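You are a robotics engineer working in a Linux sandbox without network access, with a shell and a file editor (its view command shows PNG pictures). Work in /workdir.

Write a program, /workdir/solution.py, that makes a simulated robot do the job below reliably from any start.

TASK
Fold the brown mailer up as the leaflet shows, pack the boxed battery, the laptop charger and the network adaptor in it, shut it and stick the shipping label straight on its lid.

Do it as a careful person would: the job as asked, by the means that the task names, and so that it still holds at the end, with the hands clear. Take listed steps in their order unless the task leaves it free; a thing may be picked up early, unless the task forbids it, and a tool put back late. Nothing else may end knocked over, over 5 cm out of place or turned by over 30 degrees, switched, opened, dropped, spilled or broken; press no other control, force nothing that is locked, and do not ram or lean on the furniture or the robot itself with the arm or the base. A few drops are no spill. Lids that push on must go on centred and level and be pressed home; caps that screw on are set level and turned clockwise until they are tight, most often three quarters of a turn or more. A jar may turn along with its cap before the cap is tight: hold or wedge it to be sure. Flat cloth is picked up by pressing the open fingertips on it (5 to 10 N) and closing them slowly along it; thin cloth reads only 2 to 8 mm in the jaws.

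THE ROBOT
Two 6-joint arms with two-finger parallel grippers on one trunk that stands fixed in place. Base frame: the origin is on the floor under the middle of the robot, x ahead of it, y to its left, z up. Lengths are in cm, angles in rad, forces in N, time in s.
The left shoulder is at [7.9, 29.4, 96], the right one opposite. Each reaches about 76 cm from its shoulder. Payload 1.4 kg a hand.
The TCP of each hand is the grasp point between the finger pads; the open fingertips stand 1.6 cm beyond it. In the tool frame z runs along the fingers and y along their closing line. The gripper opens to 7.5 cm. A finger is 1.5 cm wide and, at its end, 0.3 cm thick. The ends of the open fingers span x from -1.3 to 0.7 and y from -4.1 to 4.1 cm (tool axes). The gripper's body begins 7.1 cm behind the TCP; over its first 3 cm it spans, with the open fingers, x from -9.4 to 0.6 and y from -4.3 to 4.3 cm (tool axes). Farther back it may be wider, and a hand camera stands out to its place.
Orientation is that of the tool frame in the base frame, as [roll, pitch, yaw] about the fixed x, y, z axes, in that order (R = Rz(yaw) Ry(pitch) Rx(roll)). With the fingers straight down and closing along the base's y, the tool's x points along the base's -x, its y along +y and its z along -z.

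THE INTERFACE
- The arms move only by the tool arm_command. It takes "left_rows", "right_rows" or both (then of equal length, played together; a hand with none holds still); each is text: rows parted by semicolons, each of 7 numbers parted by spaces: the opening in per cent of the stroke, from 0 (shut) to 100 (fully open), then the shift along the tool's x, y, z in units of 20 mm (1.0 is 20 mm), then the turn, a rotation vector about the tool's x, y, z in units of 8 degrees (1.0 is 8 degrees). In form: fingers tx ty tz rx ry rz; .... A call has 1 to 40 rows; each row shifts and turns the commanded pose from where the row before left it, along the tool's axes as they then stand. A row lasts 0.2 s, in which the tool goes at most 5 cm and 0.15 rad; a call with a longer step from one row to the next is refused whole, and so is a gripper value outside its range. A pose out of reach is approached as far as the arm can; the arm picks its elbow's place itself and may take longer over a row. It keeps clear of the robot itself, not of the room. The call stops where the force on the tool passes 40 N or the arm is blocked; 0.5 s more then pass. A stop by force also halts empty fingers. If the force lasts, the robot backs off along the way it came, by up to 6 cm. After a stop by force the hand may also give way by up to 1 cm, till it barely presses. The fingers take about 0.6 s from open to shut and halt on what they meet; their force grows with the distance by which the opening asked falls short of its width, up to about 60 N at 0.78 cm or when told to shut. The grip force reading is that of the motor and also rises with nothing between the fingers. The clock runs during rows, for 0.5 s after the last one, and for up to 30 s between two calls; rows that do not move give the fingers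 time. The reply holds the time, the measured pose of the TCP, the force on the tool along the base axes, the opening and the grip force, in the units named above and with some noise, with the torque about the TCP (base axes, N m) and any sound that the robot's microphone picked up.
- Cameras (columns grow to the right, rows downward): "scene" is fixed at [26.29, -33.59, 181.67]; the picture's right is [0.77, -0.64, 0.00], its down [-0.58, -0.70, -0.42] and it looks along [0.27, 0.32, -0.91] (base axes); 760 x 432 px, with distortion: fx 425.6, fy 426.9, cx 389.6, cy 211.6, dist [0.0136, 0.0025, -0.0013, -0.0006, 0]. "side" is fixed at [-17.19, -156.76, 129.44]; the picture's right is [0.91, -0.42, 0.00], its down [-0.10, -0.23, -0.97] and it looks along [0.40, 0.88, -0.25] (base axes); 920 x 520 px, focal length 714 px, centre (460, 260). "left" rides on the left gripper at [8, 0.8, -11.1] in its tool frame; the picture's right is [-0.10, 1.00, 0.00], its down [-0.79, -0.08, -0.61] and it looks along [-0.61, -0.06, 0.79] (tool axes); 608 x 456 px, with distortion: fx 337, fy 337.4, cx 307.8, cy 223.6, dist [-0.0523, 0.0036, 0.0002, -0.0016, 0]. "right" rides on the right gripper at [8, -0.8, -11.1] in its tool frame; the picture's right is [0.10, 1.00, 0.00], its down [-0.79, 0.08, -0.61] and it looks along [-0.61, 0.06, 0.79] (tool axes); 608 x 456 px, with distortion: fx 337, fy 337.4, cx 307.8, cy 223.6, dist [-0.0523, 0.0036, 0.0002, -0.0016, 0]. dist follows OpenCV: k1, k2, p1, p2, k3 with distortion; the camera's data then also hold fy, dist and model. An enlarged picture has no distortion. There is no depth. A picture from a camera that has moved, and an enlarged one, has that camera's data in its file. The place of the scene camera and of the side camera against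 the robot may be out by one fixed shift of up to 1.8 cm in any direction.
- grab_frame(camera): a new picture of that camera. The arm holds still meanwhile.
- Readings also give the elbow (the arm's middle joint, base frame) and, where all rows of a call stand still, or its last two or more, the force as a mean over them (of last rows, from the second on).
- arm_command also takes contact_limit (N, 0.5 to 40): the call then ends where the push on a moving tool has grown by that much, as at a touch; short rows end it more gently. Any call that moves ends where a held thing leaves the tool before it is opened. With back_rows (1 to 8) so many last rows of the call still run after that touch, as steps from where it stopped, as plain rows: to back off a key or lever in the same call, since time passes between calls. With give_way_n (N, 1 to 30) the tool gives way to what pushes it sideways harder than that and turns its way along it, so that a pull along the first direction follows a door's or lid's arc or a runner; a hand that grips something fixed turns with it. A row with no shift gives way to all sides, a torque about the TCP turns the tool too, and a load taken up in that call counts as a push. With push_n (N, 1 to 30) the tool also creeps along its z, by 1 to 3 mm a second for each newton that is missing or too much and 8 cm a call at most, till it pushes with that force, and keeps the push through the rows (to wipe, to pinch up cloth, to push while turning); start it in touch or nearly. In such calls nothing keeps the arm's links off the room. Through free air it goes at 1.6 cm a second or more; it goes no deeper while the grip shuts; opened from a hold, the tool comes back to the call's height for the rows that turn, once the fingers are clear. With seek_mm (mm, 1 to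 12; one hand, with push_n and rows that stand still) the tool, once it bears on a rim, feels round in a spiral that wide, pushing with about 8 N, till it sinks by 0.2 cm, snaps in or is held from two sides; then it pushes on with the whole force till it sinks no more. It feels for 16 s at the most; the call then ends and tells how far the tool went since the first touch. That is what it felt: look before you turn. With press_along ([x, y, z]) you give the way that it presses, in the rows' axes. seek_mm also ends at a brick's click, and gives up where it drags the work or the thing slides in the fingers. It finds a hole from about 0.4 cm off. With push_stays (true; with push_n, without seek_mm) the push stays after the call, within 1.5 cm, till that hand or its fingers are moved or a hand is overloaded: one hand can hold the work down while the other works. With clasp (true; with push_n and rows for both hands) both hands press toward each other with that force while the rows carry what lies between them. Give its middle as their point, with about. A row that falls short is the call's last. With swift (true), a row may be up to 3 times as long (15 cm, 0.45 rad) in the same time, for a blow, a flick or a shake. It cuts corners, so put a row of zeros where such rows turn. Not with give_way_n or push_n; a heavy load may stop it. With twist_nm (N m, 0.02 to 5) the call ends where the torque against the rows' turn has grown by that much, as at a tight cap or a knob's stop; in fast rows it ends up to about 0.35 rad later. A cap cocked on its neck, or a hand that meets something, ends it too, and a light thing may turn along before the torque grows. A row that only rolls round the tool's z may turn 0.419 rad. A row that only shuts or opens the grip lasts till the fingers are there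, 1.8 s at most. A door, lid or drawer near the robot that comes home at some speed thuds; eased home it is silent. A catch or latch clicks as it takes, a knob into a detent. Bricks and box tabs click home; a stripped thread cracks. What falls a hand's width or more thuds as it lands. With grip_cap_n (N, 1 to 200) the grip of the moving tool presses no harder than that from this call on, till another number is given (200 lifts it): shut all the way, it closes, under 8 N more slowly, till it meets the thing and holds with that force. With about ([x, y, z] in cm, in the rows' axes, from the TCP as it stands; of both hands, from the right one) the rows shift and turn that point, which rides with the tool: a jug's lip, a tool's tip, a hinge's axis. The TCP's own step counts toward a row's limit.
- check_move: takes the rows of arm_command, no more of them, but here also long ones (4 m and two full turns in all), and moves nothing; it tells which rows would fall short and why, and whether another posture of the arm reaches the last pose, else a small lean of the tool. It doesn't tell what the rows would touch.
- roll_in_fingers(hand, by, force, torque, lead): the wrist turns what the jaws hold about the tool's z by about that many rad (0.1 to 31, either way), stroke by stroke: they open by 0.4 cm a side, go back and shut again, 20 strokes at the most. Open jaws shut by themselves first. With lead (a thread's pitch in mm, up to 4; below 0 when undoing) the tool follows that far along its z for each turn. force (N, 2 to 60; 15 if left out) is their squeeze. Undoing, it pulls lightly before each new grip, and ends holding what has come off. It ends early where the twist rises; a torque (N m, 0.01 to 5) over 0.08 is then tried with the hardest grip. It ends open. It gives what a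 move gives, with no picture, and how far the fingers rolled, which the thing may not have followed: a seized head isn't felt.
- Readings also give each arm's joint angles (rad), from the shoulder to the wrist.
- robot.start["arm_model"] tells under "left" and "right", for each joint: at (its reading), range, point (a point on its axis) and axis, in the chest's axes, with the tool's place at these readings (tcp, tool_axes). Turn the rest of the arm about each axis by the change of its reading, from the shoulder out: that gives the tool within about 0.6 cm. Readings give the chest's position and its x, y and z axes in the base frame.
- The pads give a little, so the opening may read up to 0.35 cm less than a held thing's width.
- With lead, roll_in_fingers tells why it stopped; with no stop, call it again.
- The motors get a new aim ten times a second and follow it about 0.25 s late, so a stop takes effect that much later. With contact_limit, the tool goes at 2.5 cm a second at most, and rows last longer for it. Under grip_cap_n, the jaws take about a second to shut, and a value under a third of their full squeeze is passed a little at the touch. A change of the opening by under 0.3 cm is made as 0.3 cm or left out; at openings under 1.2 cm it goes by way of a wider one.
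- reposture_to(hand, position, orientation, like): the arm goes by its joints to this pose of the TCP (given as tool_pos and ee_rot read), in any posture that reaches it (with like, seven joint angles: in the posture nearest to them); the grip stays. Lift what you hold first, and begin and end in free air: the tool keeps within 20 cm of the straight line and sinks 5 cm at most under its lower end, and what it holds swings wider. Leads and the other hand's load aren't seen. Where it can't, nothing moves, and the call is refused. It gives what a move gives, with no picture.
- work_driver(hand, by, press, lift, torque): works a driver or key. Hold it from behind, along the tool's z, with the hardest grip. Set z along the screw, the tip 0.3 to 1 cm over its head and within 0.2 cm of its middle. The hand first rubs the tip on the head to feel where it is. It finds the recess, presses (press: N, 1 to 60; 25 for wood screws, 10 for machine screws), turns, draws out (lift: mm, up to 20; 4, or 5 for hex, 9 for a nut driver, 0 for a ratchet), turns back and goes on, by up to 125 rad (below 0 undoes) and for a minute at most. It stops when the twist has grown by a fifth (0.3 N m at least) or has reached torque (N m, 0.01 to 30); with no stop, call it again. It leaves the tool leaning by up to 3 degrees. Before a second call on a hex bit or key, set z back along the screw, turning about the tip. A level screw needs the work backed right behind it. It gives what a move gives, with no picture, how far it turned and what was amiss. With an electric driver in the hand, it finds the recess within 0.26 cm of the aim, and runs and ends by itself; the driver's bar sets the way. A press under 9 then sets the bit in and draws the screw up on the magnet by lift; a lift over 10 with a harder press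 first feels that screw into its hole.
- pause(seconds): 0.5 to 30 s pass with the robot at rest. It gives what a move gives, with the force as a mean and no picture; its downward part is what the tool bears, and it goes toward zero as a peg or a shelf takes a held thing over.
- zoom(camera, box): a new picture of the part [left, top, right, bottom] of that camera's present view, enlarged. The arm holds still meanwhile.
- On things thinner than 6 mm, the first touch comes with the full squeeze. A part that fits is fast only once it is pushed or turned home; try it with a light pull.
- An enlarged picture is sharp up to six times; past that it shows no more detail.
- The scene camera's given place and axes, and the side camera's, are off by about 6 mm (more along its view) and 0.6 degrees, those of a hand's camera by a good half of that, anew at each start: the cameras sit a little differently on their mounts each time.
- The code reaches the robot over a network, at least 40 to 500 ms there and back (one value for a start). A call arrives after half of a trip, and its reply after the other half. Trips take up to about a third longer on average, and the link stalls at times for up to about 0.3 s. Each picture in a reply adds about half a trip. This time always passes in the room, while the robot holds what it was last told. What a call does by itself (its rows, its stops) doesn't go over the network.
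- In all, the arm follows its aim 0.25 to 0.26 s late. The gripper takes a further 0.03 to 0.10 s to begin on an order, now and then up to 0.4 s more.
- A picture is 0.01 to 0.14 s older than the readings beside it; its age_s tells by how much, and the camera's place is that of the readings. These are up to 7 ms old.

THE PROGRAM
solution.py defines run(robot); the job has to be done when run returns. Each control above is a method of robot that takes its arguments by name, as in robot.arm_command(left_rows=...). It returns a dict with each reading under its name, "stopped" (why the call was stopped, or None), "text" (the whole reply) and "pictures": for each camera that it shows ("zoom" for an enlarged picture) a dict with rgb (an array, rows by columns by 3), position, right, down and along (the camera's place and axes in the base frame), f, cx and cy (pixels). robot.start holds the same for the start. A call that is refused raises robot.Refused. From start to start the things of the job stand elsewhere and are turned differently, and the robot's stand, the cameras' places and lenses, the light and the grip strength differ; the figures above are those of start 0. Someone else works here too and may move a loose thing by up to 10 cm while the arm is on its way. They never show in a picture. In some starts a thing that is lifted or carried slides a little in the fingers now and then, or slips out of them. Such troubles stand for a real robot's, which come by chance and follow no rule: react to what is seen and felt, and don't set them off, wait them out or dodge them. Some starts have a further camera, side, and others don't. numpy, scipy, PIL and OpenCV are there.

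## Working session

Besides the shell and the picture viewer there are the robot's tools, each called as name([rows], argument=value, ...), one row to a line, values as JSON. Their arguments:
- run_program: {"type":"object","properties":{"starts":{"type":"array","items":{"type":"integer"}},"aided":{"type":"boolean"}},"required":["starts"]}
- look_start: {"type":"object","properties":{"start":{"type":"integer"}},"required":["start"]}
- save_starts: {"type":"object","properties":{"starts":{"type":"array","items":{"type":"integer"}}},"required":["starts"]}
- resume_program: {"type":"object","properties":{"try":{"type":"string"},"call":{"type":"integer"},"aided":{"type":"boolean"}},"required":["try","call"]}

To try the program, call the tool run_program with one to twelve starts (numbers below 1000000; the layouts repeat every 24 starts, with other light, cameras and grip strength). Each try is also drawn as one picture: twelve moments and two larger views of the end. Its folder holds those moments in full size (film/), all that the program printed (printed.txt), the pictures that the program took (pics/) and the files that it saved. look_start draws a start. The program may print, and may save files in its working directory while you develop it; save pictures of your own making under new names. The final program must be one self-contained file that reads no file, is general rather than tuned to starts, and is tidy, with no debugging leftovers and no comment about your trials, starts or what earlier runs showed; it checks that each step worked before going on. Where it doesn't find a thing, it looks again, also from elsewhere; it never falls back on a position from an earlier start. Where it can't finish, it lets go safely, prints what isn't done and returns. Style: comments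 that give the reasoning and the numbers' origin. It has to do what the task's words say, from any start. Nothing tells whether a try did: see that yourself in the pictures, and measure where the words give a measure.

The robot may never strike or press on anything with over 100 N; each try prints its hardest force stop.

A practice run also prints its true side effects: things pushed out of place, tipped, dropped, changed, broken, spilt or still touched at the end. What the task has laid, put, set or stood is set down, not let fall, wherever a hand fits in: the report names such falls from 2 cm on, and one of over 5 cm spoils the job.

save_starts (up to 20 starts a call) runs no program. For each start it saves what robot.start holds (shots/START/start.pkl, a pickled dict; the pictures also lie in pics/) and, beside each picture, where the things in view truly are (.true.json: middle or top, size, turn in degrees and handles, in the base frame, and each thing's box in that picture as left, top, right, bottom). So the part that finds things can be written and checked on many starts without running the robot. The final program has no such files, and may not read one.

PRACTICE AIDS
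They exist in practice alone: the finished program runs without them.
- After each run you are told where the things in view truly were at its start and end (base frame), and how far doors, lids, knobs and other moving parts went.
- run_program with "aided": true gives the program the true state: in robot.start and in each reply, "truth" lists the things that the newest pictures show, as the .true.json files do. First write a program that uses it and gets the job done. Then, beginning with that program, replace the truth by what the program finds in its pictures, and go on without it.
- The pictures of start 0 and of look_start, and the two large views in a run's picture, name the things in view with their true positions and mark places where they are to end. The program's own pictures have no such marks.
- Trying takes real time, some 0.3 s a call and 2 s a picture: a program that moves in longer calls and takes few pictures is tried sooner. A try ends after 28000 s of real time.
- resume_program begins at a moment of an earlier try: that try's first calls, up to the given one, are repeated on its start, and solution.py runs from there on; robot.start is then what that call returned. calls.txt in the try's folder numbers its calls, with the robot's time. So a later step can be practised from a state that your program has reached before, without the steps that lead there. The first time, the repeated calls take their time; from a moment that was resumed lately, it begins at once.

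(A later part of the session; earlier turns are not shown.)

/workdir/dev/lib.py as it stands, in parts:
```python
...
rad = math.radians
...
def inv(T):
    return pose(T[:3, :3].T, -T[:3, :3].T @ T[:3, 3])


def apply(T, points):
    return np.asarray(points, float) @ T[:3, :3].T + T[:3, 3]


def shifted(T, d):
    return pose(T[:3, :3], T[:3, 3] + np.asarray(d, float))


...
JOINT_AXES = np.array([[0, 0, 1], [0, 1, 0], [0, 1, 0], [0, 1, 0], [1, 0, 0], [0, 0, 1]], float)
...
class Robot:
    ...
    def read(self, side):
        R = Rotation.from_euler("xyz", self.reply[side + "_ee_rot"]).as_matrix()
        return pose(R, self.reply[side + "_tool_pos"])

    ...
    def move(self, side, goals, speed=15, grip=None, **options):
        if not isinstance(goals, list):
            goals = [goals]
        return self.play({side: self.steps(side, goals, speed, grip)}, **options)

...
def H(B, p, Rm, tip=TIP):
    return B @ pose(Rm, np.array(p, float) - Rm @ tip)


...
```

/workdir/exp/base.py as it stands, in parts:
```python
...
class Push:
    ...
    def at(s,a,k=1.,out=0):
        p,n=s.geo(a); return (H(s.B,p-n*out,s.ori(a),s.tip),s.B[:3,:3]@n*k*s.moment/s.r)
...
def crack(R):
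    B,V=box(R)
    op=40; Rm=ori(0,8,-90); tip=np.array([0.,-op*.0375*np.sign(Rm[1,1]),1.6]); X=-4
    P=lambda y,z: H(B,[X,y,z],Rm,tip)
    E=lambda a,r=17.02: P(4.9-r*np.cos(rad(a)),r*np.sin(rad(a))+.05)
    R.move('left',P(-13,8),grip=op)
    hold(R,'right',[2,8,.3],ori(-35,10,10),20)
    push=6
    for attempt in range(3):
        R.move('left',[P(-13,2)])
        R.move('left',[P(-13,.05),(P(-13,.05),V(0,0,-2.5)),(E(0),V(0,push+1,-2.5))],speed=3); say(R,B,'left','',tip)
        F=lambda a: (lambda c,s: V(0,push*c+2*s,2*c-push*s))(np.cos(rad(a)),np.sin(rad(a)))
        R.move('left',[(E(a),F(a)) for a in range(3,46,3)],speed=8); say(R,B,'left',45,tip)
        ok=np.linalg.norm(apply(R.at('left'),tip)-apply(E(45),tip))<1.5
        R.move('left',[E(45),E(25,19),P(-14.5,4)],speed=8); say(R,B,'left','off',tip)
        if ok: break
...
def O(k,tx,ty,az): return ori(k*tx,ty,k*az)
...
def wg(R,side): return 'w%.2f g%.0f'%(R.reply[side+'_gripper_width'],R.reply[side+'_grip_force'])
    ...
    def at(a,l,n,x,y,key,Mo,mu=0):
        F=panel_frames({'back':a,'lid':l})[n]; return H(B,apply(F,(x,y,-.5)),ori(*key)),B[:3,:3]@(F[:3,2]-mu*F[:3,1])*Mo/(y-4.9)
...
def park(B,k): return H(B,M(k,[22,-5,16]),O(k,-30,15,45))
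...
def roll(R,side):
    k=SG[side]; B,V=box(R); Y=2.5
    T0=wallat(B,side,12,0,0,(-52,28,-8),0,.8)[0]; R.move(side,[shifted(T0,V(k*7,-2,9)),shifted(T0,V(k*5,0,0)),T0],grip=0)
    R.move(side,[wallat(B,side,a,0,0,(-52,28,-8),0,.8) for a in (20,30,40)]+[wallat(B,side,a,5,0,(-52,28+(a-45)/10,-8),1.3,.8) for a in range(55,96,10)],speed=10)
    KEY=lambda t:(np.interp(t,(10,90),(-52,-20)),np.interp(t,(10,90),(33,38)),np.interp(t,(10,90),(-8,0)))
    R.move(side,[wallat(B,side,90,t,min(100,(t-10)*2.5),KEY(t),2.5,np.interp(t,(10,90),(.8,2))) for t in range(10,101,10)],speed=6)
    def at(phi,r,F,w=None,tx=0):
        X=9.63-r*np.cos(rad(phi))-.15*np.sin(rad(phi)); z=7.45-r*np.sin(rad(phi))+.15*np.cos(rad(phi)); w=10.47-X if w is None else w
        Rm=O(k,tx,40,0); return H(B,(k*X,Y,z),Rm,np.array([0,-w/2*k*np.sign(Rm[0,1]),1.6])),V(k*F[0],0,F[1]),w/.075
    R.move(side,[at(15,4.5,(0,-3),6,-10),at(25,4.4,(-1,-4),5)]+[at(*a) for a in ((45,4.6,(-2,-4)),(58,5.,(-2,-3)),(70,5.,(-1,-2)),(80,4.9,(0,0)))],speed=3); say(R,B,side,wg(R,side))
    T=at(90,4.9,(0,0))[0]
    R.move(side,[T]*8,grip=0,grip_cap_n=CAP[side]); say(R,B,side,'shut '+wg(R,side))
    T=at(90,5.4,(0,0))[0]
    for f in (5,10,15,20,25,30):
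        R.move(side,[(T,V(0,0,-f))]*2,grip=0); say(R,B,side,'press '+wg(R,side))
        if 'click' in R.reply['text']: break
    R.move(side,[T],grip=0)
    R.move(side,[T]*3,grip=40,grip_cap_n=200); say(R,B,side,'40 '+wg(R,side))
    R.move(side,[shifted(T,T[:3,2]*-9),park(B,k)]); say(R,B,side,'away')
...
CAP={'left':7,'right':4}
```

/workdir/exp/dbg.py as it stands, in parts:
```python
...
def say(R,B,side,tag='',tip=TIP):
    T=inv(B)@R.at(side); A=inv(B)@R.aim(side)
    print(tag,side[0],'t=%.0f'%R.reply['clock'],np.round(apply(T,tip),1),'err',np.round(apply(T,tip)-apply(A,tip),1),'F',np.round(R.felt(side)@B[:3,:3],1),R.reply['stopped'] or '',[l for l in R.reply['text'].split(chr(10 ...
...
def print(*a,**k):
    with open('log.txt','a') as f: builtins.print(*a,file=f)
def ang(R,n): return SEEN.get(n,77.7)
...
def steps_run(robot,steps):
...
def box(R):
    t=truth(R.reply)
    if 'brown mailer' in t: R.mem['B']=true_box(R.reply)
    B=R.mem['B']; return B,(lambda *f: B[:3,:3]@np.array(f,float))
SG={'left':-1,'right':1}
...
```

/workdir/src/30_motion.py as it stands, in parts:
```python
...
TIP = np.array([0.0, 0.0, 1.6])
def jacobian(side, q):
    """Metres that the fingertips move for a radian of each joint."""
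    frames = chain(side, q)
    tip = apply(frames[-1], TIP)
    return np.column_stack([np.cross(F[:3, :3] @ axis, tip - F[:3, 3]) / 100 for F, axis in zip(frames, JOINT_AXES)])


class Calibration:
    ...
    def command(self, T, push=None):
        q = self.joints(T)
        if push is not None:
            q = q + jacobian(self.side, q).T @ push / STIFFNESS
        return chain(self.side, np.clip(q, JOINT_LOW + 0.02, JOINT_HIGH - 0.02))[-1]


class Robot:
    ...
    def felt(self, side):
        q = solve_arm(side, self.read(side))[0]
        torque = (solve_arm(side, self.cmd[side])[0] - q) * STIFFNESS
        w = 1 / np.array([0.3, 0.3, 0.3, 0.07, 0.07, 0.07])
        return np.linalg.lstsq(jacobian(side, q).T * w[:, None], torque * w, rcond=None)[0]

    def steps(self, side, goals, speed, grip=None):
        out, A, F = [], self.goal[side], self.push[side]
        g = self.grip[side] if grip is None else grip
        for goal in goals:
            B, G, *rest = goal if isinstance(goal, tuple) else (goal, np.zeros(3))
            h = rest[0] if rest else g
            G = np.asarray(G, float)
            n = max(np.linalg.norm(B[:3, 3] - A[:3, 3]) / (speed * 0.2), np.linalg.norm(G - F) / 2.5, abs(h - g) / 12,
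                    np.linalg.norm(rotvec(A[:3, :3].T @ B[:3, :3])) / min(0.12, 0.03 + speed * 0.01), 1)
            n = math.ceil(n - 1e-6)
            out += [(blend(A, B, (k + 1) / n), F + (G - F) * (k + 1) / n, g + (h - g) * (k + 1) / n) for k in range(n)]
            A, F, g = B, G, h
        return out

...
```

```bash
cd /workdir; python3 - <<'E'
s=open('exp/base.py').read()
a=s.index("    R.move(side,[T]*8,grip=0,grip_cap_n=CAP"); b=s.index("    R.move(side,[T]*3,grip=40,grip_cap_n=200)")
s=s[:a]+"""    R.move(side,[T]*6,grip=0,grip_cap_n=25); say(R,B,side,'shut '+wg(R,side))
    T=at(90,5.4,(0,0))[0]
    R.move(side,[(T,V(0,0,-3))]*2,grip=0)
    for f in (5,12,18,24,30,35):
        R.move(side,[(T,V(0,0,-f))]*2,grip=18); say(R,B,side,'press '+wg(R,side))
        if 'click' in R.reply['text']: break
    R.move(side,[T])
"""+s[b:]
open('exp/base.py','w').write(s)
E
POSE="42 1.2 -90" dev/b 47:up2
```

```text
resume 047_start4 call 117
```

resume_program(try="047_start4", call=117, aided=true)

```text
start 4: the program ran to its end; ended at 381 s after 41 calls; force stops 0; side effects: none; picture: runs/050_start4/film.png
truly, at the start (base frame, cm): brown mailer middle [45.3, 2.2, 74.1], turned -81.0 degrees; boxed battery middle [56.8, 41.1, 74.8], turned -91.0 degrees; brown mailer inside top [45.7, 2.2, 74.3], turned -81.0 degrees; laptop charger middle [33.1, 35.3, 75.1], turned 85.0 degrees; network adaptor middle [58.2, -16.3, 74.8], turned 33.0 degrees; shipping label middle [58.4, -30.0, 81.5], turned -102.0 degrees; brown mailer left front ear middle [35.1, 12.9, 74.1], turned to -0.0 degrees (shut 90.0, open 0.0); brown mailer left inner wall middle [42.0, 23.8, 74.1], turned to 0.0 degrees (shut 90.0, open 0.0); brown mailer left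 wall top middle [42.6, 19.9, 74.1], turned to 0.0 degrees (shut 90.0, open 0.0); brown mailer left outer wall middle [43.2, 16.0, 74.1], turned to -0.0 degrees (shut 90.0, open 0.0); brown mailer left back ear middle [51.7, 15.4, 74.1], turned to 0.0 degrees (shut 90.0, open 0.0); brown mailer front wall middle [36.8, 0.9, 74.1], turned to -0.0 degrees (shut 90.0, open 0.0); brown mailer left lid wing middle [60.1, 16.4, 74.1], turned to 0.0 degrees (shut 90.0, open 0.0); brown mailer back wall middle [53.7, 3.4, 74.1], turned to -0.0 degrees (shut 90.0, open 0.0); brown mailer right inner wall middle [48.5, -19.5, 74.1], turned to 0.0 degrees (shut 90.0, open 0.0); brown mailer right front ear middle [38.8, -11.1, 74.1], turned to -0.0 degrees (shut 90.0, open 0.0)
truly, at the end (base frame, cm): brown mailer middle [42.3, 1.2, 74.1], turned -92.0 degrees; boxed battery middle [56.8, 41.1, 74.8], turned -91.0 degrees; brown mailer inside top [42.7, 1.2, 74.3], turned -92.0 degrees; laptop charger middle [33.1, 35.3, 75.1], turned 85.0 degrees; network adaptor middle [58.2, -16.3, 74.8], turned 33.0 degrees; shipping label middle [58.4, -30.0, 81.5], turned -102.0 degrees; brown mailer left wall top middle [42.8, 16.1, 80.1], turned to 46.4 degrees (shut 90.0, open 0.0); brown mailer left inner wall middle [42.7, 12.8, 81.8], turned to 61.5 degrees (shut 90.0, open 0.0); brown mailer right wall top middle [42.0, -8.8, 81.6], turned to 69.6 degrees (shut 90.0, open 0.0); brown mailer left outer wall middle [42.7, 13.9, 77.0], turned to 50.5 degrees (shut 90.0, open 0.0); brown mailer left lid wing middle [51.1, 12.8, 85.5], turned to 0.0 degrees (shut 90.0, open 0.0); brown mailer left front ear middle [39.7, 11.4, 77.8], turned to 86.7 degrees (shut 90.0, open 0.0);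 brown mailer right lid wing middle [50.3, -10.9, 85.5], turned to 0.1 degrees (shut 90.0, open 0.0); brown mailer right front ear middle [39.1, -8.7, 77.8], turned to 89.4 degrees (shut 90.0, open 0.0); brown mailer right outer wall middle [42.0, -9.1, 77.8], turned to 89.7 degrees (shut 90.0, open 0.0); brown mailer right inner wall middle [42.0, -8.3, 78.1], turned to 107.4 degrees (shut 90.0, open 0.0)
truly, parts that move: brown mailer left front ear turns from 90 (shut) to 0 (open) degrees: -0 at the start, -0 to 89.9 on the way, 86.7 at the end; brown mailer left inner wall turns from 90 (shut) to 0 (open) degrees: 0 at the start, 0 to 111.1 on the way, 61.5 at the end; brown mailer left wall top turns from 90 (shut) to 0 (open) degrees: 0 at the start, 0 to 85.8 on the way, 46.4 at the end; brown mailer left outer wall turns from 90 (shut) to 0 (open) degrees: -0 at the start, -0 to 90.3 on the way, 50.5 at the end; brown mailer left back ear turns from 90 (shut) to 0 (open) degrees: 0 at the start, 0 to 89.9 on the way, 75.9 at the end; brown mailer front wall turns from 90 (shut) to 0 (open) degrees: -0 at the start, -0 to 88.7 on the way, 86.8 at the end; brown mailer left lid wing turns from 90 (shut) to 0 (open) degrees: 0 at the start, 0 to 0 on the way, 0 at the end; brown mailer back wall turns from 90 (shut) to 0 (open) degrees: -0 at the start, -0 to 84.5 on the way, 72.7 at the end
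```

```bash
cd /workdir; dev/log 200
```

```text
== roll1
 (left the tool) stopped in row 14 (left hand): the held 
w1.80 g2 l t=308 [-9.6 2.8 3.2] err [-0.1 0.3 0.5] F [0.9 1.4 -3.] | 41.9 1.2 74.1 -91.0 0 | bw~80 liw=96 low=90 lwt=74 row=34
shut w0.87 g36 l t=310 [-10.2 2.9 3.2] err [-0.2 0.4 0.7] F [1. 1.5 -3.5] | 41.9 1.2 74.1 -91.0 0 | bw~80 liw=111 low=90 lwt=69 row=34
press w1.38 g1 l t=312 [-10.1 2.3 2.] err [-0.1 -0.2 -0.] F [0.3 1.2 -6.4] | 41.9 1.2 74.1 -91.0 0 | bw~80 liw=106 low=90 lwt=70 row=34
press w1.38 g0 l t=314 [-10.1 2.1 1.9] err [-0.1 -0.4 -0.1] F [0.3 1.5 -13.5] | 41.9 1.2 74.1 -91.0 0 | bw~80 liw=106 low=90 lwt=70 row=34
press w1.38 g0 l t=315 [-10.3 1.7 1.7] err [-0.3 -0.8 -0.4] F [0.2 1.7 -19.6] | 41.9 1.2 74.1 -91.0 0 | bw~80 liw=106 low=90 lwt=70 row=34
press w1.35 g0 l t=317 [-10.5 1.4 1.2] err [-0.5 -1.1 -0.8] F [-0. 0.6 -23.9] | 41.9 1.2 74.1 -91.0 0 | bw~80 liw=106 low=90 lwt=70 row=34
press w1.35 g0 l t=318 [-10.8 1.3 1.1] err [-0.8 -1.2 -1.] F [-0.1 -0.1 -29.2] | 41.9 1.2 74.2 -91.0 0 | bw~80 liw=106 low=90 lwt=70 row=34
!! short ["left hand out of reach, approached as far as the arm can: row 2 (row 2: the arm would meet the robot's body; short by 0.6 cm and 0.017 rad)"]
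press w1.35 g0 l t=319 [-10.7 1.2 1.] err [-0.7 -1.3 -1.1] F [-0.3 -0.3 -34.2] | 41.9 1.2 74.1 -91.0 0 | bw~80 liw=106 low=90 lwt=71 row=34
40 w2.97 g0 l t=324 [-9.9 2.6 2.3] err [0. 0.1 0.3] F [0.1 0.6 -1.4] | 41.9 1.2 74.2 -91.0 0 | bw~80 liw=101 low=89 lwt=68 row=34
away l t=327 [-21.8 -4.9 16.3] err [0.2 0.1 0.3] F [0. -0.2 -1.1] | 41.9 1.2 74.2 -91.0 0 | bw=79 liw~101 low~89 lwt=46 row=34
== roll2
pinch w0.24 g52 l t=340 [-6.2 -4.9 4.6] err [-0.2 0.1 0.3] F [0.5 -0. -16.6] | 42.3 1.2 74.1 -92.0 0 | bw=79 liw=62 low=50 lwt=46 row~34
w1.95 g11 r t=355 [9.6 2.5 2.9] err [0. 0. 0.3] F [-0.8 1.3 -2.3] | 42.3 1.2 74.1 -92.0 0 | bw~73 liw=62 low=50 lwt=46 riw=88 row=90 rwt=79
shut w0.87 g24 r t=357 [10.1 2.5 2.9] err [0.1 0. 0.4] F [-1. 1.7 -3.1] | 42.3 1.2 74.1 -92.0 0 | bw~73 liw=62 low=50 lwt=46 riw=111 row=90 rwt=69
press w1.23 g4 r t=359 [10. 2.1 1.8] err [-0. -0.4 -0.2] F [-0.1 0.9 -5.6] | 42.3 1.2 74.1 -92.0 0 | bw~73 liw=62 low=50 lwt=46 riw=108 row=90 rwt=69
press w1.23 g4 r t=361 [10. 1.9 1.7] err [0. -0.6 -0.3] F [0. 1.2 -12.6] | 42.3 1.2 74.1 -92.0 0 | bw~73 liw=62 low=50 lwt=46 riw=108 row=90 rwt=69
press w1.23 g4 r t=362 [10.2 1.6 1.4] err [0.2 -0.9 -0.6] F [0.2 1. -18.1] | 42.3 1.2 74.1 -92.0 0 | bw~73 liw=62 low=50 lwt=46 riw=107 row=90 rwt=70
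press w1.20 g3 r t=364 [10.3 1.3 1.2] err [0.3 -1.2 -0.8] F [0.4 0.7 -23.6] | 42.3 1.2 74.1 -92.0 0 | bw~73 liw=62 low=50 lwt=46 riw=107 row=90 rwt=70
press w1.20 g2 r t=365 [10.5 1.1 0.7] err [0.5 -1.4 -1.4] F [1. -1. -26.9] | 42.3 1.2 74.1 -92.0 0 | bw~73 liw=62 low=50 lwt=46 riw=107 row=90 rwt=70
!! short ["right hand out of reach, approached as far as the arm can: row 2 (row 2: the arm would meet the robot's body; short by 1.3 cm and 0.052 rad)"]
press w1.20 g2 r t=366 [10.5 1. 0.6] err [0.5 -1.5 -1.4] F [1.2 -1.2 -31.9] | 42.3 1.2 74.1 -92.0 0 | bw~73 liw=62 low=50 lwt=46 riw=107 row=90 rwt=70
40 w3.00 g0 r t=371 [9.7 2.5 2.3] err [-0.3 -0. 0.2] F [0.3 0.6 -1.2] | 42.3 1.2 74.2 -92.0 0 | bw~72 liw=62 low=50 lwt=46 riw=108 row=90 rwt=70
away r t=374 [21.8 -5.1 16.4] err [-0.2 -0.1 0.4] F [-0.1 -0.2 -1.8] | 42.3 1.2 74.2 -92.0 0 | bw=73 liw=62 low=50 lwt=46 riw~108 row~90 rwt~70
end r t=380 [21.9 -5. 16.4] err [-0.1 -0. 0.4] F [-0.3 -0.1 -2.] | 42.3 1.2 74.1 -92.0 0 | bw~73 liw=62 low=50 lwt=46 riw=107 row=90 rwt=70
```

```bash
cd /workdir; python3 - <<'E'
s=open('src/30_motion.py').read()
s=s.replace("""    return np.column_stack([np.cross(F[:3, :3] @ axis, tip - F[:3, 3]) / 100 for F, axis in zip(frames, JOINT_AXES)])""",
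"""    axes = np.array([F[:3, :3] @ axis for F, axis in zip(frames, JOINT_AXES)])
    return np.hstack([np.cross(axes, [tip - F[:3, 3] for F in frames[:6]]), axes]).T / 100


def wrench(T, force, point=TIP):
    \"\"\"A force at a point of the tool, as a force at the fingertips and a moment (N cm).\"\"\"
    return np.concatenate([force, np.cross(T[:3, :3] @ (point - TIP), force)])


def padded(push):
    return np.concatenate([push, np.zeros(6 - len(push))])""")
s=s.replace("jacobian(self.side, q).T @ push","jacobian(self.side, q).T @ padded(push)")
s=s.replace("jacobian(side, q).T * w[:, None]","jacobian(side, q)[:3].T * w[:, None]")
s=s.replace("self.goal[side], self.push[side]\n","self.goal[side], padded(self.push[side])\n").replace("G = np.asarray(G, float)","G = padded(G)").replace("np.linalg.norm(G - F) / 2.5","np.linalg.norm((G - F)[:3]) / 2.5")
open('src/30_motion.py','w').write(s)
s=open('exp/base.py').read()
a=s.index("    R.move(side,[(T,V(0,0,-3))]*2,grip=0)"); b=s.index("    R.move(side,[T]*3,grip=40,grip_cap_n=200)")
s=s[:a]+"""    T=shifted(T,(0,0,.3)); W=lambda f: wrench(T,V(0,0,-f),np.array([.3,0,-7.]))
    R.move(side,[T]*3,grip=20)
    for f,g in ((12,20),(12,10),(12,20),(18,20),(18,10),(18,20),(25,20)):
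        R.move(side,[(T,W(f))]*3,grip=g); say(R,B,side,'press '+wg(R,side))
        if 'click' in R.reply['text']: break
    R.move(side,[T])
"""+s[b:]
s=s.replace("; say(R,B,side,'40 '+wg(R,side))","").replace(",speed=3); say(R,B,side,wg(R,side))",",speed=3)")
open('exp/base.py','w').write(s)
E
POSE="42 1.2 -90" dev/b 47:up2
```

```text
resume 047_start4 call 117
```

resume_program(try="047_start4", call=117, aided=true)

```text
start 4: the program ran to its end; ended at 387 s after 43 calls; force stops 0; side effects: none; picture: runs/051_start4/film.png
truly, at the start (base frame, cm): brown mailer middle [45.3, 2.2, 74.1], turned -81.0 degrees; boxed battery middle [56.8, 41.1, 74.8], turned -91.0 degrees; brown mailer inside top [45.7, 2.2, 74.3], turned -81.0 degrees; laptop charger middle [33.1, 35.3, 75.1], turned 85.0 degrees; network adaptor middle [58.2, -16.3, 74.8], turned 33.0 degrees; shipping label middle [58.4, -30.0, 81.5], turned -102.0 degrees; brown mailer left front ear middle [35.1, 12.9, 74.1], turned to -0.0 degrees (shut 90.0, open 0.0); brown mailer left inner wall middle [42.0, 23.8, 74.1], turned to 0.0 degrees (shut 90.0, open 0.0); brown mailer left wall top middle [42.6, 19.9, 74.1], turned to 0.0 degrees (shut 90.0, open 0.0); brown mailer left outer wall middle [43.2, 16.0, 74.1], turned to -0.0 degrees (shut 90.0, open 0.0); brown mailer left back ear middle [51.7, 15.4, 74.1], turned to 0.0 degrees (shut 90.0, open 0.0); brown mailer front wall middle [36.8, 0.9, 74.1], turned to -0.0 degrees (shut 90.0, open 0.0); brown mailer left lid wing middle [60.1, 16.4, 74.1], turned to 0.0 degrees (shut 90.0, open 0.0); brown mailer back wall middle [53.7, 3.4, 74.1], turned to -0.0 degrees (shut 90.0, open 0.0); brown mailer right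 inner wall middle [48.5, -19.5, 74.1], turned to 0.0 degrees (shut 90.0, open 0.0); brown mailer right front ear middle [38.8, -11.1, 74.1], turned to -0.0 degrees (shut 90.0, open 0.0)
truly, at the end (base frame, cm): brown mailer middle [42.7, 1.1, 74.1], turned -94.0 degrees; boxed battery middle [56.8, 41.1, 74.8], turned -91.0 degrees; brown mailer inside top [43.1, 1.1, 74.3], turned -94.0 degrees; laptop charger middle [33.1, 35.3, 75.1], turned 85.0 degrees; network adaptor middle [58.2, -16.3, 74.8], turned 33.0 degrees; shipping label middle [58.4, -30.0, 81.5], turned -102.0 degrees; brown mailer left wall top middle [43.7, 15.9, 80.2], turned to 47.1 degrees (shut 90.0, open 0.0); brown mailer left inner wall middle [43.5, 12.5, 81.5], turned to 64.8 degrees (shut 90.0, open 0.0); brown mailer right wall top middle [42.0, -8.9, 81.6], turned to 69.5 degrees (shut 90.0, open 0.0); brown mailer right lid wing middle [48.7, -11.2, 85.9], turned to 0.1 degrees (shut 90.0, open 0.0); brown mailer left lid wing middle [50.4, 12.5, 85.9], turned to 0.0 degrees (shut 90.0, open 0.0); brown mailer left outer wall middle [43.6, 13.7, 77.0], turned to 51.0 degrees (shut 90.0, open 0.0); brown mailer left front ear middle [40.4, 11.4, 77.8], turned to 86.7 degrees (shut 90.0, open 0.0); brown mailer right front ear middle [39.0, -8.7, 77.8], turned to 89.4 degrees (shut 90.0, open 0.0); brown mailer right outer wall middle [42.0, -9.2, 77.8], turned to 89.8 degrees (shut 90.0, open 0.0); brown mailer right inner wall middle [42.0, -8.5, 78.1], turned to 108.6 degrees (shut 90.0, open 0.0)
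truly, parts that move: brown mailer left front ear turns from 90 (shut) to 0 (open) degrees: -0 at the start, -0 to 93.2 on the way, 86.7 at the end; brown mailer left inner wall turns from 90 (shut) to 0 (open) degrees: 0 at the start, 0 to 110.2 on the way, 64.8 at the end; brown mailer left wall top turns from 90 (shut) to 0 (open) degrees: 0 at the start, 0 to 87.3 on the way, 47.1 at the end; brown mailer left outer wall turns from 90 (shut) to 0 (open) degrees: -0 at the start, -0 to 90.4 on the way, 51 at the end; brown mailer left back ear turns from 90 (shut) to 0 (open) degrees: 0 at the start, 0 to 90.4 on the way, 86.7 at the end; brown mailer front wall turns from 90 (shut) to 0 (open) degrees: -0 at the start, -0 to 88.7 on the way, 86 at the end; brown mailer left lid wing turns from 90 (shut) to 0 (open) degrees: 0 at the start, 0 to 0 on the way, 0 at the end; brown mailer back wall turns from 90 (shut) to 0 (open) degrees: -0 at the start, -0 to 84.5 on the way, 80.3 at the end
```

```bash
cd /workdir; dev/log 200
```

```text
== roll1
shut w0.87 g28 l t=309 [-10. 3. 3.4] err [-0. 0.5 0.9] F [1. 2.4 -4.6] | 41.8 1.0 74.1 -91.0 0 | bw~80 liw=110 low=90 lwt=70 row=34
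press w1.50 g1 l t=312 [-9.9 2.4 2.1] err [0. -0.1 -0.3] F [-0.5 1.2 -9.4] | 41.8 1.0 74.1 -91.0 0 | bw~80 liw=103 low=90 lwt=71 row=34
press w0.90 g17 l t=314 [-10.1 2.4 2.1] err [-0.1 -0.1 -0.3] F [-0.2 1.7 -9.9] | 41.8 1.0 74.1 -91.0 0 | bw~80 liw=110 low=90 lwt=70 row=34
press w1.50 g0 l t=315 [-9.9 2.4 2.1] err [0. -0.1 -0.3] F [-0.4 1.5 -9.8] | 41.8 1.0 74.1 -91.0 0 | bw~80 liw=109 low=90 lwt=70 row=34
press w1.50 g0 l t=317 [-10. 2.3 2.] err [-0. -0.2 -0.4] F [-0.4 2.9 -15.5] | 41.8 1.0 74.1 -91.0 0 | bw~80 liw=109 low=90 lwt=70 row=34
press w0.87 g24 l t=319 [-10.2 2.3 2.] err [-0.2 -0.2 -0.3] F [-0.3 3. -15.8] | 41.8 1.0 74.1 -91.0 0 | bw~80 liw=110 low=90 lwt=70 row=34
press w1.47 g0 l t=320 [-10. 2.3 2.] err [-0. -0.2 -0.3] F [-0.5 2.7 -15.3] | 41.8 1.0 74.1 -91.0 0 | bw~80 liw=109 low=90 lwt=70 row=34
press w1.47 g0 l t=322 [-10.2 2. 1.7] err [-0.2 -0.5 -0.6] F [-0.6 4.1 -21.8] | 41.8 1.0 74.1 -91.0 0 | bw~80 liw=109 low=90 lwt=70 row=34
away l t=329 [-21.9 -4.9 16.1] err [0.1 0.1 0.1] F [0. 0. -0.4] | 41.8 1.0 74.2 -91.0 0 | bw=80 liw~109 low~90 lwt=70 row=34
== roll2
pinch w0.24 g52 l t=342 [-6.1 -5.1 4.6] err [-0.1 -0.1 0.3] F [0.5 0.5 -17.] | 42.0 1.0 74.1 -92.0 0 | bw=80 liw=77 low=85 lwt=51 row~34
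 (left the tool) stopped in row 14 (right hand): the held
shut w0.87 g36 r t=361 [10. 2.6 3.] err [0.1 0.1 0.5] F [-0.8 1.4 -3.] | 42.0 1.0 74.1 -92.0 0 | bw~80 liw=76 low=85 lwt=51 riw=111 row=90 rwt=70
press w1.50 g2 r t=364 [10. 2.3 1.8] err [-0. -0.2 -0.5] F [0.9 0.8 -8.3] | 42.0 1.0 74.1 -92.0 0 | bw~80 liw=76 low=85 lwt=51 riw=103 row=90 rwt=71
press w0.90 g26 r t=366 [10.1 2.3 1.8] err [0.1 -0.2 -0.5] F [0.7 1. -8.5] | 42.0 1.0 74.1 -92.0 0 | bw~80 liw=75 low=84 lwt=51 riw=110 row=90 rwt=70
press w1.47 g0 r t=367 [10.1 2.3 1.8] err [0.1 -0.2 -0.5] F [0.7 0.9 -8.4] | 42.0 1.0 74.1 -92.0 0 | bw~80 liw=75 low=84 lwt=51 riw=109 row=90 rwt=70
press w1.47 g0 r t=369 [10.1 2.2 1.7] err [0.1 -0.3 -0.6] F [0.9 2.1 -14.] | 42.0 1.0 74.1 -92.0 0 | bw~80 liw=75 low=84 lwt=51 riw=109 row=90 rwt=70
press w0.87 g25 r t=370 [10.2 2.2 1.7] err [0.2 -0.3 -0.6] F [0.8 2.1 -14.] | 42.0 1.0 74.1 -92.0 0 | bw~80 liw=75 low=84 lwt=51 riw=110 row=90 rwt=70
press w1.47 g0 r t=372 [10.1 2.1 1.7] err [0.1 -0.4 -0.6] F [1. 2.2 -14.] | 42.0 1.0 74.1 -92.0 0 | bw~80 liw=75 low=84 lwt=51 riw=109 row=90 rwt=70
press w1.47 g0 r t=373 [10.3 1.9 1.5] err [0.3 -0.6 -0.9] F [1. 3.4 -20.2] | 42.0 1.0 74.1 -92.0 0 | bw~80 liw=75 low=84 lwt=51 riw=109 row=90 rwt=70
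away r t=380 [21.9 -5.1 16.] err [-0.1 -0.1 -0.] F [0.1 0.1 0.1] | 42.0 1.0 74.1 -92.0 0 | bw=80 liw=75 low=84 lwt=51 riw~109 row~90 rwt~70
end r t=386 [22.2 -4.9 16.] err [-0.1 -0. 0.] F [0.1 0.1 -0.] | 42.7 1.1 74.1 -94.0 0 | bw~80 liw=65 low=51 lwt=47 riw=109 row=90 rwt=70
```

```bash
cd /workdir; grep -l "click" runs/0[34]*/log.txt runs/0[34]*/printed.txt 2>/dev/null; for f in $(grep -l "click" runs/0[34]*/log.txt | grep -v 047); do grep -v trunk $f | grep -B5 -A2 click | sed 's/  */ /g; s/\[ /[/g; s/ \]/]/g' | sed 's/ [bf]w[=~][0-9]*//g; s/ [lr][bf]e[=~][0-9]*//g' | cut -c1-170 | head -24; echo; done; grep -h "iw=9[5-9]" runs/04[0-5]*/log.txt | head -3 | cut -c1-200
```

```text
runs/047_start4/log.txt
up r t=266 tip [ 9.36 -1.15  1.82] aim [ 9.29 -1.02  2.35] F [ 1.  -0.9  3.3]   | [45.1, 0.3, 74.1] -105.0 0 | bw=73 fw=81 lfe=84 l=8 rbe=89 rfe=89 riw=99 row=90 rwt=80
away r t=268 tip [22.19 -4.86 13.6 ] aim [22. -5. 14.] F [ 0.9 -0.6  2.6]   | [45.1, 0.3, 74.1] -105.0 0 | fw=81 lbe=72 lfe=84 rbe=89 rfe=89 riw=99 row=90 rwt=80
```

```bash
cd /workdir; f=$(grep -l "riw=99 row=90 rwt=80" runs/04[0-5]*/log.txt | head -1); echo $f; grep -v trunk $f | tail -9 | sed 's/  */ /g; s/\[ /[/g; s/ \]/]/g' | sed 's/ [bf]w[=~][0-9]*//g; s/ [lr][bf]e[=~][0-9]*//g' | cut -c1-170; ls $(dirname $f); grep -i click $(dirname $f)/*.txt | head -3 | cut -c1-200
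```

```text
runs/040_start4/log.txt
right_ft_torque: [0.07, -0.09, 0.06]
right_gripper_width: 3.39
right_grip_force: 0.0
right_joint angles: [0.604, 0.555, 0.0, 2.046, 0.08, 1.82, 0.529]
right_elbow: [19.09, -20.99, 118.4]
right joints allow a turn about the tool's z of: [1.571, -2.618]
chest position: [-0.01, -0.0, 95.97]
chest axes: [[1.0, 0.0, 0.0], [0.0, 1.0, 0.0], [0.0, 0.0, 1.0]]
away r t=268 tip [22.19 -4.86 13.6] aim [22. -5. 14.] F [0.9 -0.6 2.6] | [45.1, 0.3, 74.1] -105.0 0 | riw=99 row=90 rwt=80
calls.txt
film
film.png
log.txt
pics
printed.txt
solution.py
state_away.pkl
```

```bash
cd /workdir; grep " t=" runs/040_start4/log.txt | sed 's/  */ /g; s/\[ /[/g; s/ \]/]/g' | sed 's/ [bf]w[=~][0-9]*//g; s/ [lr][bf]e[=~][0-9]*//g' | cut -c1-190; grep -n "def away" -A14 runs/040_start4/solution.py | cut -c1-220
```

```text
up r t=266 tip [9.36 -1.15 1.82] aim [9.29 -1.02 2.35] F [1. -0.9 3.3] | [45.1, 0.3, 74.1] -105.0 0 | l=8 riw=99 row=90 rwt=80
away r t=268 tip [22.19 -4.86 13.6] aim [22. -5. 14.] F [0.9 -0.6 2.6] | [45.1, 0.3, 74.1] -105.0 0 | riw=99 row=90 rwt=80
737:def away(R):
738-    side='right'; B,V=box(R); T=R.aim(side); print(R.reply['text'])
739-    R.move('left',[shifted(R.aim('left'),V(-5,-8,8))])
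740-    R.move(side,[shifted(T,T[:3,2]*-2)],speed=4); say(R,B,side,'up'); print(R.reply['text'])
741-    R.move(side,[shifted(T,T[:3,2]*-10),H(B,M(1,[22,-5,14]),O(1,-30,15,45))]); say(R,B,side,'away'); shot(R,B,'scene',(0,0,5),20)
742-def run(robot): steps_run(robot,[up1,roll1,wall90,away])
743-
744-RESUME=b'gASVygoAAAAAAAB9lCiMBHNlZW6UfZQojAliYWNrIHdhbGyUR0BShmZmZmZmjApmcm9udCB3YWxslEdAVCzMzMzMzYwObGVmdCBmcm9udCBlYXKUR0BVBmZmZmZmjA5yaWdodCBiYWNrIGVhcpRHQFZTMzMzMzOMEHJpZ2h0IG91dGVyIHdhbGyUR0BWZmZmZmZmjA9yaWdodCB
```

```bash
cd /workdir; cat > exp/e.py <<'E'
def seat(R,side):
    k=SG[side]; B,V=box(R); Rm=O(k,0,10,90); P=lambda z: H(B,(k*9.85,-1,z),Rm)
    R.move(side,[P(13),P(9)],grip=0); R.move(side,[P(7.6)],speed=3)
    for f in (5,10,15,20,25,30,35):
        R.move(side,[(P(7.6),V(0,0,-f))]*2); say(R,B,side,'seat')
        if 'click' in R.reply['text']: break
    R.move(side,[P(7.8),P(13),park(B,k)]); say(R,B,side,'away')
def seat1(R): seat(R,'left')
def run(robot): SHOW[:]=['inner','top','outer','back wall']; steps_run(robot,[ears2,up1,up2,roll1,seat1])
E
POSE="42 1.2 -90" dev/b 51:roll1
```

```text
resume 051_start4 call 133
      1 !! hands -0.4
      9 !! hands -1.0
```

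```bash
cd /workdir; sed -i 's/Rm=O(k,0,10,90)/Rm=O(k,-12,-5,90)/; s/(k\*9.85,-1,z)/(k*9.85,0,z)/' exp/e.py; POSE="42 1.2 -90" dev/b 51:roll1
```

```text
resume 051_start4 call 133
```

resume_program(try="051_start4", call=133, aided=true)

```text
start 4: the program ran to its end; ended at 347 s after 10 calls; force stops 0; side effects: sp box front is still touched; picture: runs/052_start4/film.png
truly, at the start (base frame, cm): brown mailer middle [45.3, 2.2, 74.1], turned -81.0 degrees; boxed battery middle [56.8, 41.1, 74.8], turned -91.0 degrees; brown mailer inside top [45.7, 2.2, 74.3], turned -81.0 degrees; laptop charger middle [33.1, 35.3, 75.1], turned 85.0 degrees; network adaptor middle [58.2, -16.3, 74.8], turned 33.0 degrees; shipping label middle [58.4, -30.0, 81.5], turned -102.0 degrees; brown mailer left front ear middle [35.1, 12.9, 74.1], turned to -0.0 degrees (shut 90.0, open 0.0); brown mailer left inner wall middle [42.0, 23.8, 74.1], turned to 0.0 degrees (shut 90.0, open 0.0); brown mailer left wall top middle [42.6, 19.9, 74.1], turned to 0.0 degrees (shut 90.0, open 0.0); brown mailer left outer wall middle [43.2, 16.0, 74.1], turned to -0.0 degrees (shut 90.0, open 0.0); brown mailer left back ear middle [51.7, 15.4, 74.1], turned to 0.0 degrees (shut 90.0, open 0.0); brown mailer front wall middle [36.8, 0.9, 74.1], turned to -0.0 degrees (shut 90.0, open 0.0); brown mailer left lid wing middle [60.1, 16.4, 74.1], turned to 0.0 degrees (shut 90.0, open 0.0); brown mailer back wall middle [53.7, 3.4, 74.1], turned to -0.0 degrees (shut 90.0, open 0.0); brown mailer right inner wall middle [48.5, -19.5, 74.1], turned to 0.0 degrees (shut 90.0, open 0.0); brown mailer right front ear middle [38.8, -11.1, 74.1], turned to -0.0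 degrees (shut 90.0, open 0.0)
truly, at the end (base frame, cm): brown mailer middle [41.8, 1.0, 74.2], turned -91.0 degrees; boxed battery middle [56.8, 41.1, 74.8], turned -91.0 degrees; brown mailer inside top [42.2, 1.0, 74.3], turned -91.0 degrees; laptop charger middle [33.1, 35.3, 75.1], turned 85.0 degrees; network adaptor middle [58.2, -16.3, 74.8], turned 33.0 degrees; shipping label middle [58.4, -30.0, 81.5], turned -102.0 degrees; brown mailer right front ear middle [38.8, -9.0, 77.7], turned to 86.9 degrees (shut 90.0, open 0.0); brown mailer front wall middle [36.8, 1.1, 77.8], turned to 88.5 degrees (shut 90.0, open 0.0); brown mailer right outer wall middle [41.6, -12.3, 76.2], turned to 33.6 degrees (shut 90.0, open 0.0); brown mailer right back ear middle [45.1, -9.7, 77.9], turned to 71.7 degrees (shut 90.0, open 0.0); brown mailer right wall top middle [41.6, -15.7, 78.4], turned to 1.2 degrees (shut 90.0, open 0.0); brown mailer back wall middle [47.3, 1.0, 77.8], turned to 80.4 degrees (shut 90.0, open 0.0); brown mailer right inner wall middle [41.5, -18.8, 80.7], turned to 1.2 degrees (shut 90.0, open 0.0); brown mailer right lid wing middle [48.4, -10.9, 85.9], turned to 0.1 degrees (shut 90.0, open 0.0); brown mailer lid middle [48.6, 0.9, 86.0], turned to 1.2 degrees (shut 90.0, open 0.0); brown mailer left wall top middle [42.0, 11.1, 81.6], turned to 69.7 degrees (shut 90.0, open 0.0)
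truly, parts that move: brown mailer left front ear turns from 90 (shut) to 0 (open) degrees: -0 at the start, -0 to 93.2 on the way, 89.4 at the end; brown mailer left inner wall turns from 90 (shut) to 0 (open) degrees: 0 at the start, 0 to 110.2 on the way, 107.2 at the end; brown mailer left wall top turns from 90 (shut) to 0 (open) degrees: 0 at the start, 0 to 87.3 on the way, 69.7 at the end; brown mailer left outer wall turns from 90 (shut) to 0 (open) degrees: -0 at the start, -0 to 90.4 on the way, 89.8 at the end; brown mailer left back ear turns from 90 (shut) to 0 (open) degrees: 0 at the start, 0 to 90.4 on the way, 89.4 at the end; brown mailer front wall turns from 90 (shut) to 0 (open) degrees: -0 at the start, -0 to 88.7 on the way, 88.5 at the end; brown mailer left lid wing turns from 90 (shut) to 0 (open) degrees: 0 at the start, 0 to 0 on the way, 0 at the end; brown mailer back wall turns from 90 (shut) to 0 (open) degrees: -0 at the start, -0 to 84.5 on the way, 80.4 at the end
```

```bash
cd /workdir; dev/log 200
```

```text
== seat1
seat l t=334 [-9.7 0. 7.9] err [0.2 0. 0.3] F [-0.2 0.2 -6.2] | 41.8 1.0 74.1 -91.0 0 | bw~80 liw=108 low=90 lwt=70 row=34
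seat l t=335 [-9.8 0.1 7.8] err [0.1 0.1 0.2] F [-0.1 0.1 -11.] | 41.8 1.0 74.1 -91.0 0 | bw~80 liw=108 low=90 lwt=70 row=34
seat l t=336 [-9.8 0. 7.8] err [0.1 0. 0.2] F [-0.1 0.1 -15.6] | 41.8 1.0 74.1 -91.0 0 | bw~80 liw=108 low=90 lwt=70 row=34
seat l t=338 [-9.8 0. 7.7] err [0.1 0. 0.1] F [-0. 0.1 -20.5] | 41.8 1.0 74.1 -91.0 0 | bw~80 liw=108 low=90 lwt=70 row=34
seat l t=339 [-9.9 -0. 7.7] err [-0. -0. 0.1] F [0. 0.1 -25.3] | 41.8 1.0 74.1 -91.0 0 | bw~80 liw=108 low=90 lwt=71 row=34
seat l t=340 [-9.9 -0.3 7.3] err [-0.1 -0.3 -0.3] F [-0.1 -0.1 -28.9] | 41.8 1.0 74.1 -91.0 0 | bw~80 liw=107 low=90 lwt=71 row=34
seat l t=342 [-10. -0.3 7.1] err [-0.1 -0.3 -0.5] F [-0.2 -0.3 -33.1] | 41.8 1.0 74.1 -91.0 0 | bw~80 liw=107 low=90 lwt=71 row=34
away l t=347 [-21.9 -4.9 16.] err [0.1 0.1 0.] F [0. -0. 0.1] | 41.8 1.0 74.2 -91.0 0 | bw=80 liw~107 low~90 lwt=70 row=34
```

```bash
cd /workdir; cat > exp/e.py <<'E'
def tab(R,side):
    o,t,i=[rad(ang(R,side+n)) for n in (' outer wall',' wall top',' inner wall')]
    return ' %.1f/%.1f/%.1f X%.2f z%.2f'%(*np.degrees([o,t,i]),10.32+7.3*np.cos(o)+.69*np.cos(o+t)+7.41*np.cos(o+t+i),.15+7.3*np.sin(o)+.69*np.sin(o+t)+7.41*np.sin(o+t+i))
def seat(R,side):
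    k=SG[side]; B,V=box(R); Rm=O(k,0,40,0); T=H(B,(k*10,2.5,2.2),Rm); W=lambda f: wrench(T,V(0,0,-f),np.array([.3,0,-7.]))
    R.move(side,[shifted(T,T[:3,2]*-9)],grip=40); R.move(side,[T],speed=4)
    R.move(side,[T]*5,grip=0,grip_cap_n=200); print('shut',wg(R,side),tab(R,side))
    for f,g in ((0,22),(8,22),(8,14),(16,14),(16,22),(16,13),(16,22),(16,12),(22,12),(22,22),(22,11),(28,11),(22,22)):
        R.move(side,[(T,W(f))]*3,grip=g); print(f,g,wg(R,side),tab(R,side),apply(inv(B)@R.at(side),TIP).round(1))
        if 'click' in R.reply['text']: break
    R.move(side,[T],grip=40); R.move(side,[shifted(T,T[:3,2]*-9),park(B,k)]); say(R,B,side,'away')
def seat1(R): seat(R,'left')
def run(robot): SHOW[:]=['inner','top','outer','back wall']; steps_run(robot,[ears2,up1,up2,roll1,seat1])
E
POSE="42 1.2 -90" dev/b 51:roll1
```

```text
resume 051_start4 call 133
```

resume_program(try="051_start4", call=133, aided=true)

```text
start 4: the program ran to its end; ended at 364 s after 19 calls; force stops 0; side effects: sp box front is still touched; picture: runs/053_start4/film.png
truly, at the start (base frame, cm): brown mailer middle [45.3, 2.2, 74.1], turned -81.0 degrees; boxed battery middle [56.8, 41.1, 74.8], turned -91.0 degrees; brown mailer inside top [45.7, 2.2, 74.3], turned -81.0 degrees; laptop charger middle [33.1, 35.3, 75.1], turned 85.0 degrees; network adaptor middle [58.2, -16.3, 74.8], turned 33.0 degrees; shipping label middle [58.4, -30.0, 81.5], turned -102.0 degrees; brown mailer left front ear middle [35.1, 12.9, 74.1], turned to -0.0 degrees (shut 90.0, open 0.0); brown mailer left inner wall middle [42.0, 23.8, 74.1], turned to 0.0 degrees (shut 90.0, open 0.0); brown mailer left wall top middle [42.6, 19.9, 74.1], turned to 0.0 degrees (shut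 90.0, open 0.0); brown mailer left outer wall middle [43.2, 16.0, 74.1], turned to -0.0 degrees (shut 90.0, open 0.0); brown mailer left back ear middle [51.7, 15.4, 74.1], turned to 0.0 degrees (shut 90.0, open 0.0); brown mailer front wall middle [36.8, 0.9, 74.1], turned to -0.0 degrees (shut 90.0, open 0.0); brown mailer left lid wing middle [60.1, 16.4, 74.1], turned to 0.0 degrees (shut 90.0, open 0.0); brown mailer back wall middle [53.7, 3.4, 74.1], turned to -0.0 degrees (shut 90.0, open 0.0); brown mailer right inner wall middle [48.5, -19.5, 74.1], turned to 0.0 degrees (shut 90.0, open 0.0); brown mailer right front ear middle [38.8, -11.1, 74.1], turned to -0.0 degrees (shut 90.0, open 0.0)
truly, at the end (base frame, cm): brown mailer middle [42.0, 1.1, 74.2], turned -91.0 degrees; boxed battery middle [56.8, 41.1, 74.8], turned -91.0 degrees; brown mailer inside top [42.4, 1.1, 74.3], turned -91.0 degrees; laptop charger middle [33.1, 35.3, 75.1], turned 85.0 degrees; network adaptor middle [58.2, -16.3, 74.8], turned 33.0 degrees; shipping label middle [58.4, -30.0, 81.5], turned -102.0 degrees; brown mailer right front ear middle [39.0, -9.0, 77.7], turned to 86.9 degrees (shut 90.0, open 0.0); brown mailer front wall middle [37.0, 1.2, 77.8], turned to 88.4 degrees (shut 90.0, open 0.0); brown mailer right back ear middle [44.9, -9.4, 77.8], turned to 76.7 degrees (shut 90.0, open 0.0); brown mailer right outer wall middle [41.8, -12.5, 75.9], turned to 29.0 degrees (shut 90.0, open 0.0); brown mailer right wall top middle [41.8, -15.9, 77.9], turned to 1.1 degrees (shut 90.0, open 0.0); brown mailer back wall middle [47.1, 1.0, 77.8], turned to 86.6 degrees (shut 90.0, open 0.0); brown mailer right lid wing middle [47.4, -10.9, 86.1], turned to 0.1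 degrees (shut 90.0, open 0.0); brown mailer lid middle [47.5, 1.0, 86.2], turned to 0.6 degrees (shut 90.0, open 0.0); brown mailer right inner wall middle [41.7, -19.3, 79.9], turned to 1.2 degrees (shut 90.0, open 0.0); brown mailer left lid wing middle [47.7, 12.9, 86.1], turned to 0.0 degrees (shut 90.0, open 0.0)
truly, parts that move: brown mailer left front ear turns from 90 (shut) to 0 (open) degrees: -0 at the start, -0 to 91.2 on the way, 89.4 at the end; brown mailer left inner wall turns from 90 (shut) to 0 (open) degrees: 0 at the start, 0 to 111.3 on the way, 89.1 at the end; brown mailer left wall top turns from 90 (shut) to 0 (open) degrees: 0 at the start, 0 to 90.3 on the way, 90.3 at the end; brown mailer left outer wall turns from 90 (shut) to 0 (open) degrees: -0 at the start, -0 to 90.4 on the way, 89.6 at the end; brown mailer left back ear turns from 90 (shut) to 0 (open) degrees: 0 at the start, 0 to 90.3 on the way, 89.4 at the end; brown mailer front wall turns from 90 (shut) to 0 (open) degrees: -0 at the start, -0 to 89 on the way, 88.4 at the end; brown mailer left lid wing turns from 90 (shut) to 0 (open) degrees: 0 at the start, 0 to 0 on the way, 0 at the end; brown mailer back wall turns from 90 (shut) to 0 (open) degrees: -0 at the start, -0 to 86.6 on the way, 86.6 at the end
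```

```bash
cd /workdir; dev/log 200
```

```text
== seat1
shut w0.84 g52 90.3/68.8/111.3 X9.69 z0.29
0 22 w1.65 g0 89.6/68.7/105.7 X8.96 z0.34 [-10. 2.5 2.3]
8 22 w1.65 g0 89.5/72.5/101.0 X8.82 z0.31 [-9.9 2.3 2.1]
8 14 w1.17 g8 90.0/69.0/108.2 X9.31 z0.30 [-10. 2.3 2.1]
16 14 w1.08 g4 90.1/69.3/108.8 X9.43 z0.29 [-10.2 2.2 2.]
16 22 w1.68 g0 89.8/70.2/108.0 X9.44 z0.28 [-10. 2.2 2.]
16 13 w1.08 g6 90.4/69.0/109.2 X9.44 z0.28 [-10.1 2.2 2.]
16 22 w1.68 g0 89.8/70.2/108.0 X9.44 z0.28 [-10. 2.2 2.]
16 12 w0.99 g19 90.4/68.8/110.1 X9.53 z0.29 [-10.1 2.2 2.]
 SOUND 145 ['heard: click']
 (left the tool) stopped in row 5 (left hand): the held t
22 12 w0.93 g6 89.7/84.8/95.6 X9.68 z0.11 [-10.4 2.2 1.8]
22 22 w1.62 g0 89.6/89.8/89.6 X9.55 z0.05 [-10. 2.2 1.7]
22 11 w0.90 g31 90.3/90.2/90.2 X9.68 z0.03 [-10.4 2.1 1.6]
28 11 w0.90 g30 90.3/90.3/90.1 X9.68 z0.03 [-10.5 1.9 1.4]
22 22 w1.68 g0 89.6/90.3/89.1 X9.55 z0.04 [-10.1 2.1 1.7]
away l t=364 [-22. -5.4 15.9] err [0. -0.4 -0.1] F [0.5 0.9 -0.2] | 42.0 1.1 74.2 -91.0 0 | bw=87 liw~89 low~90 lwt~90 row=29
```

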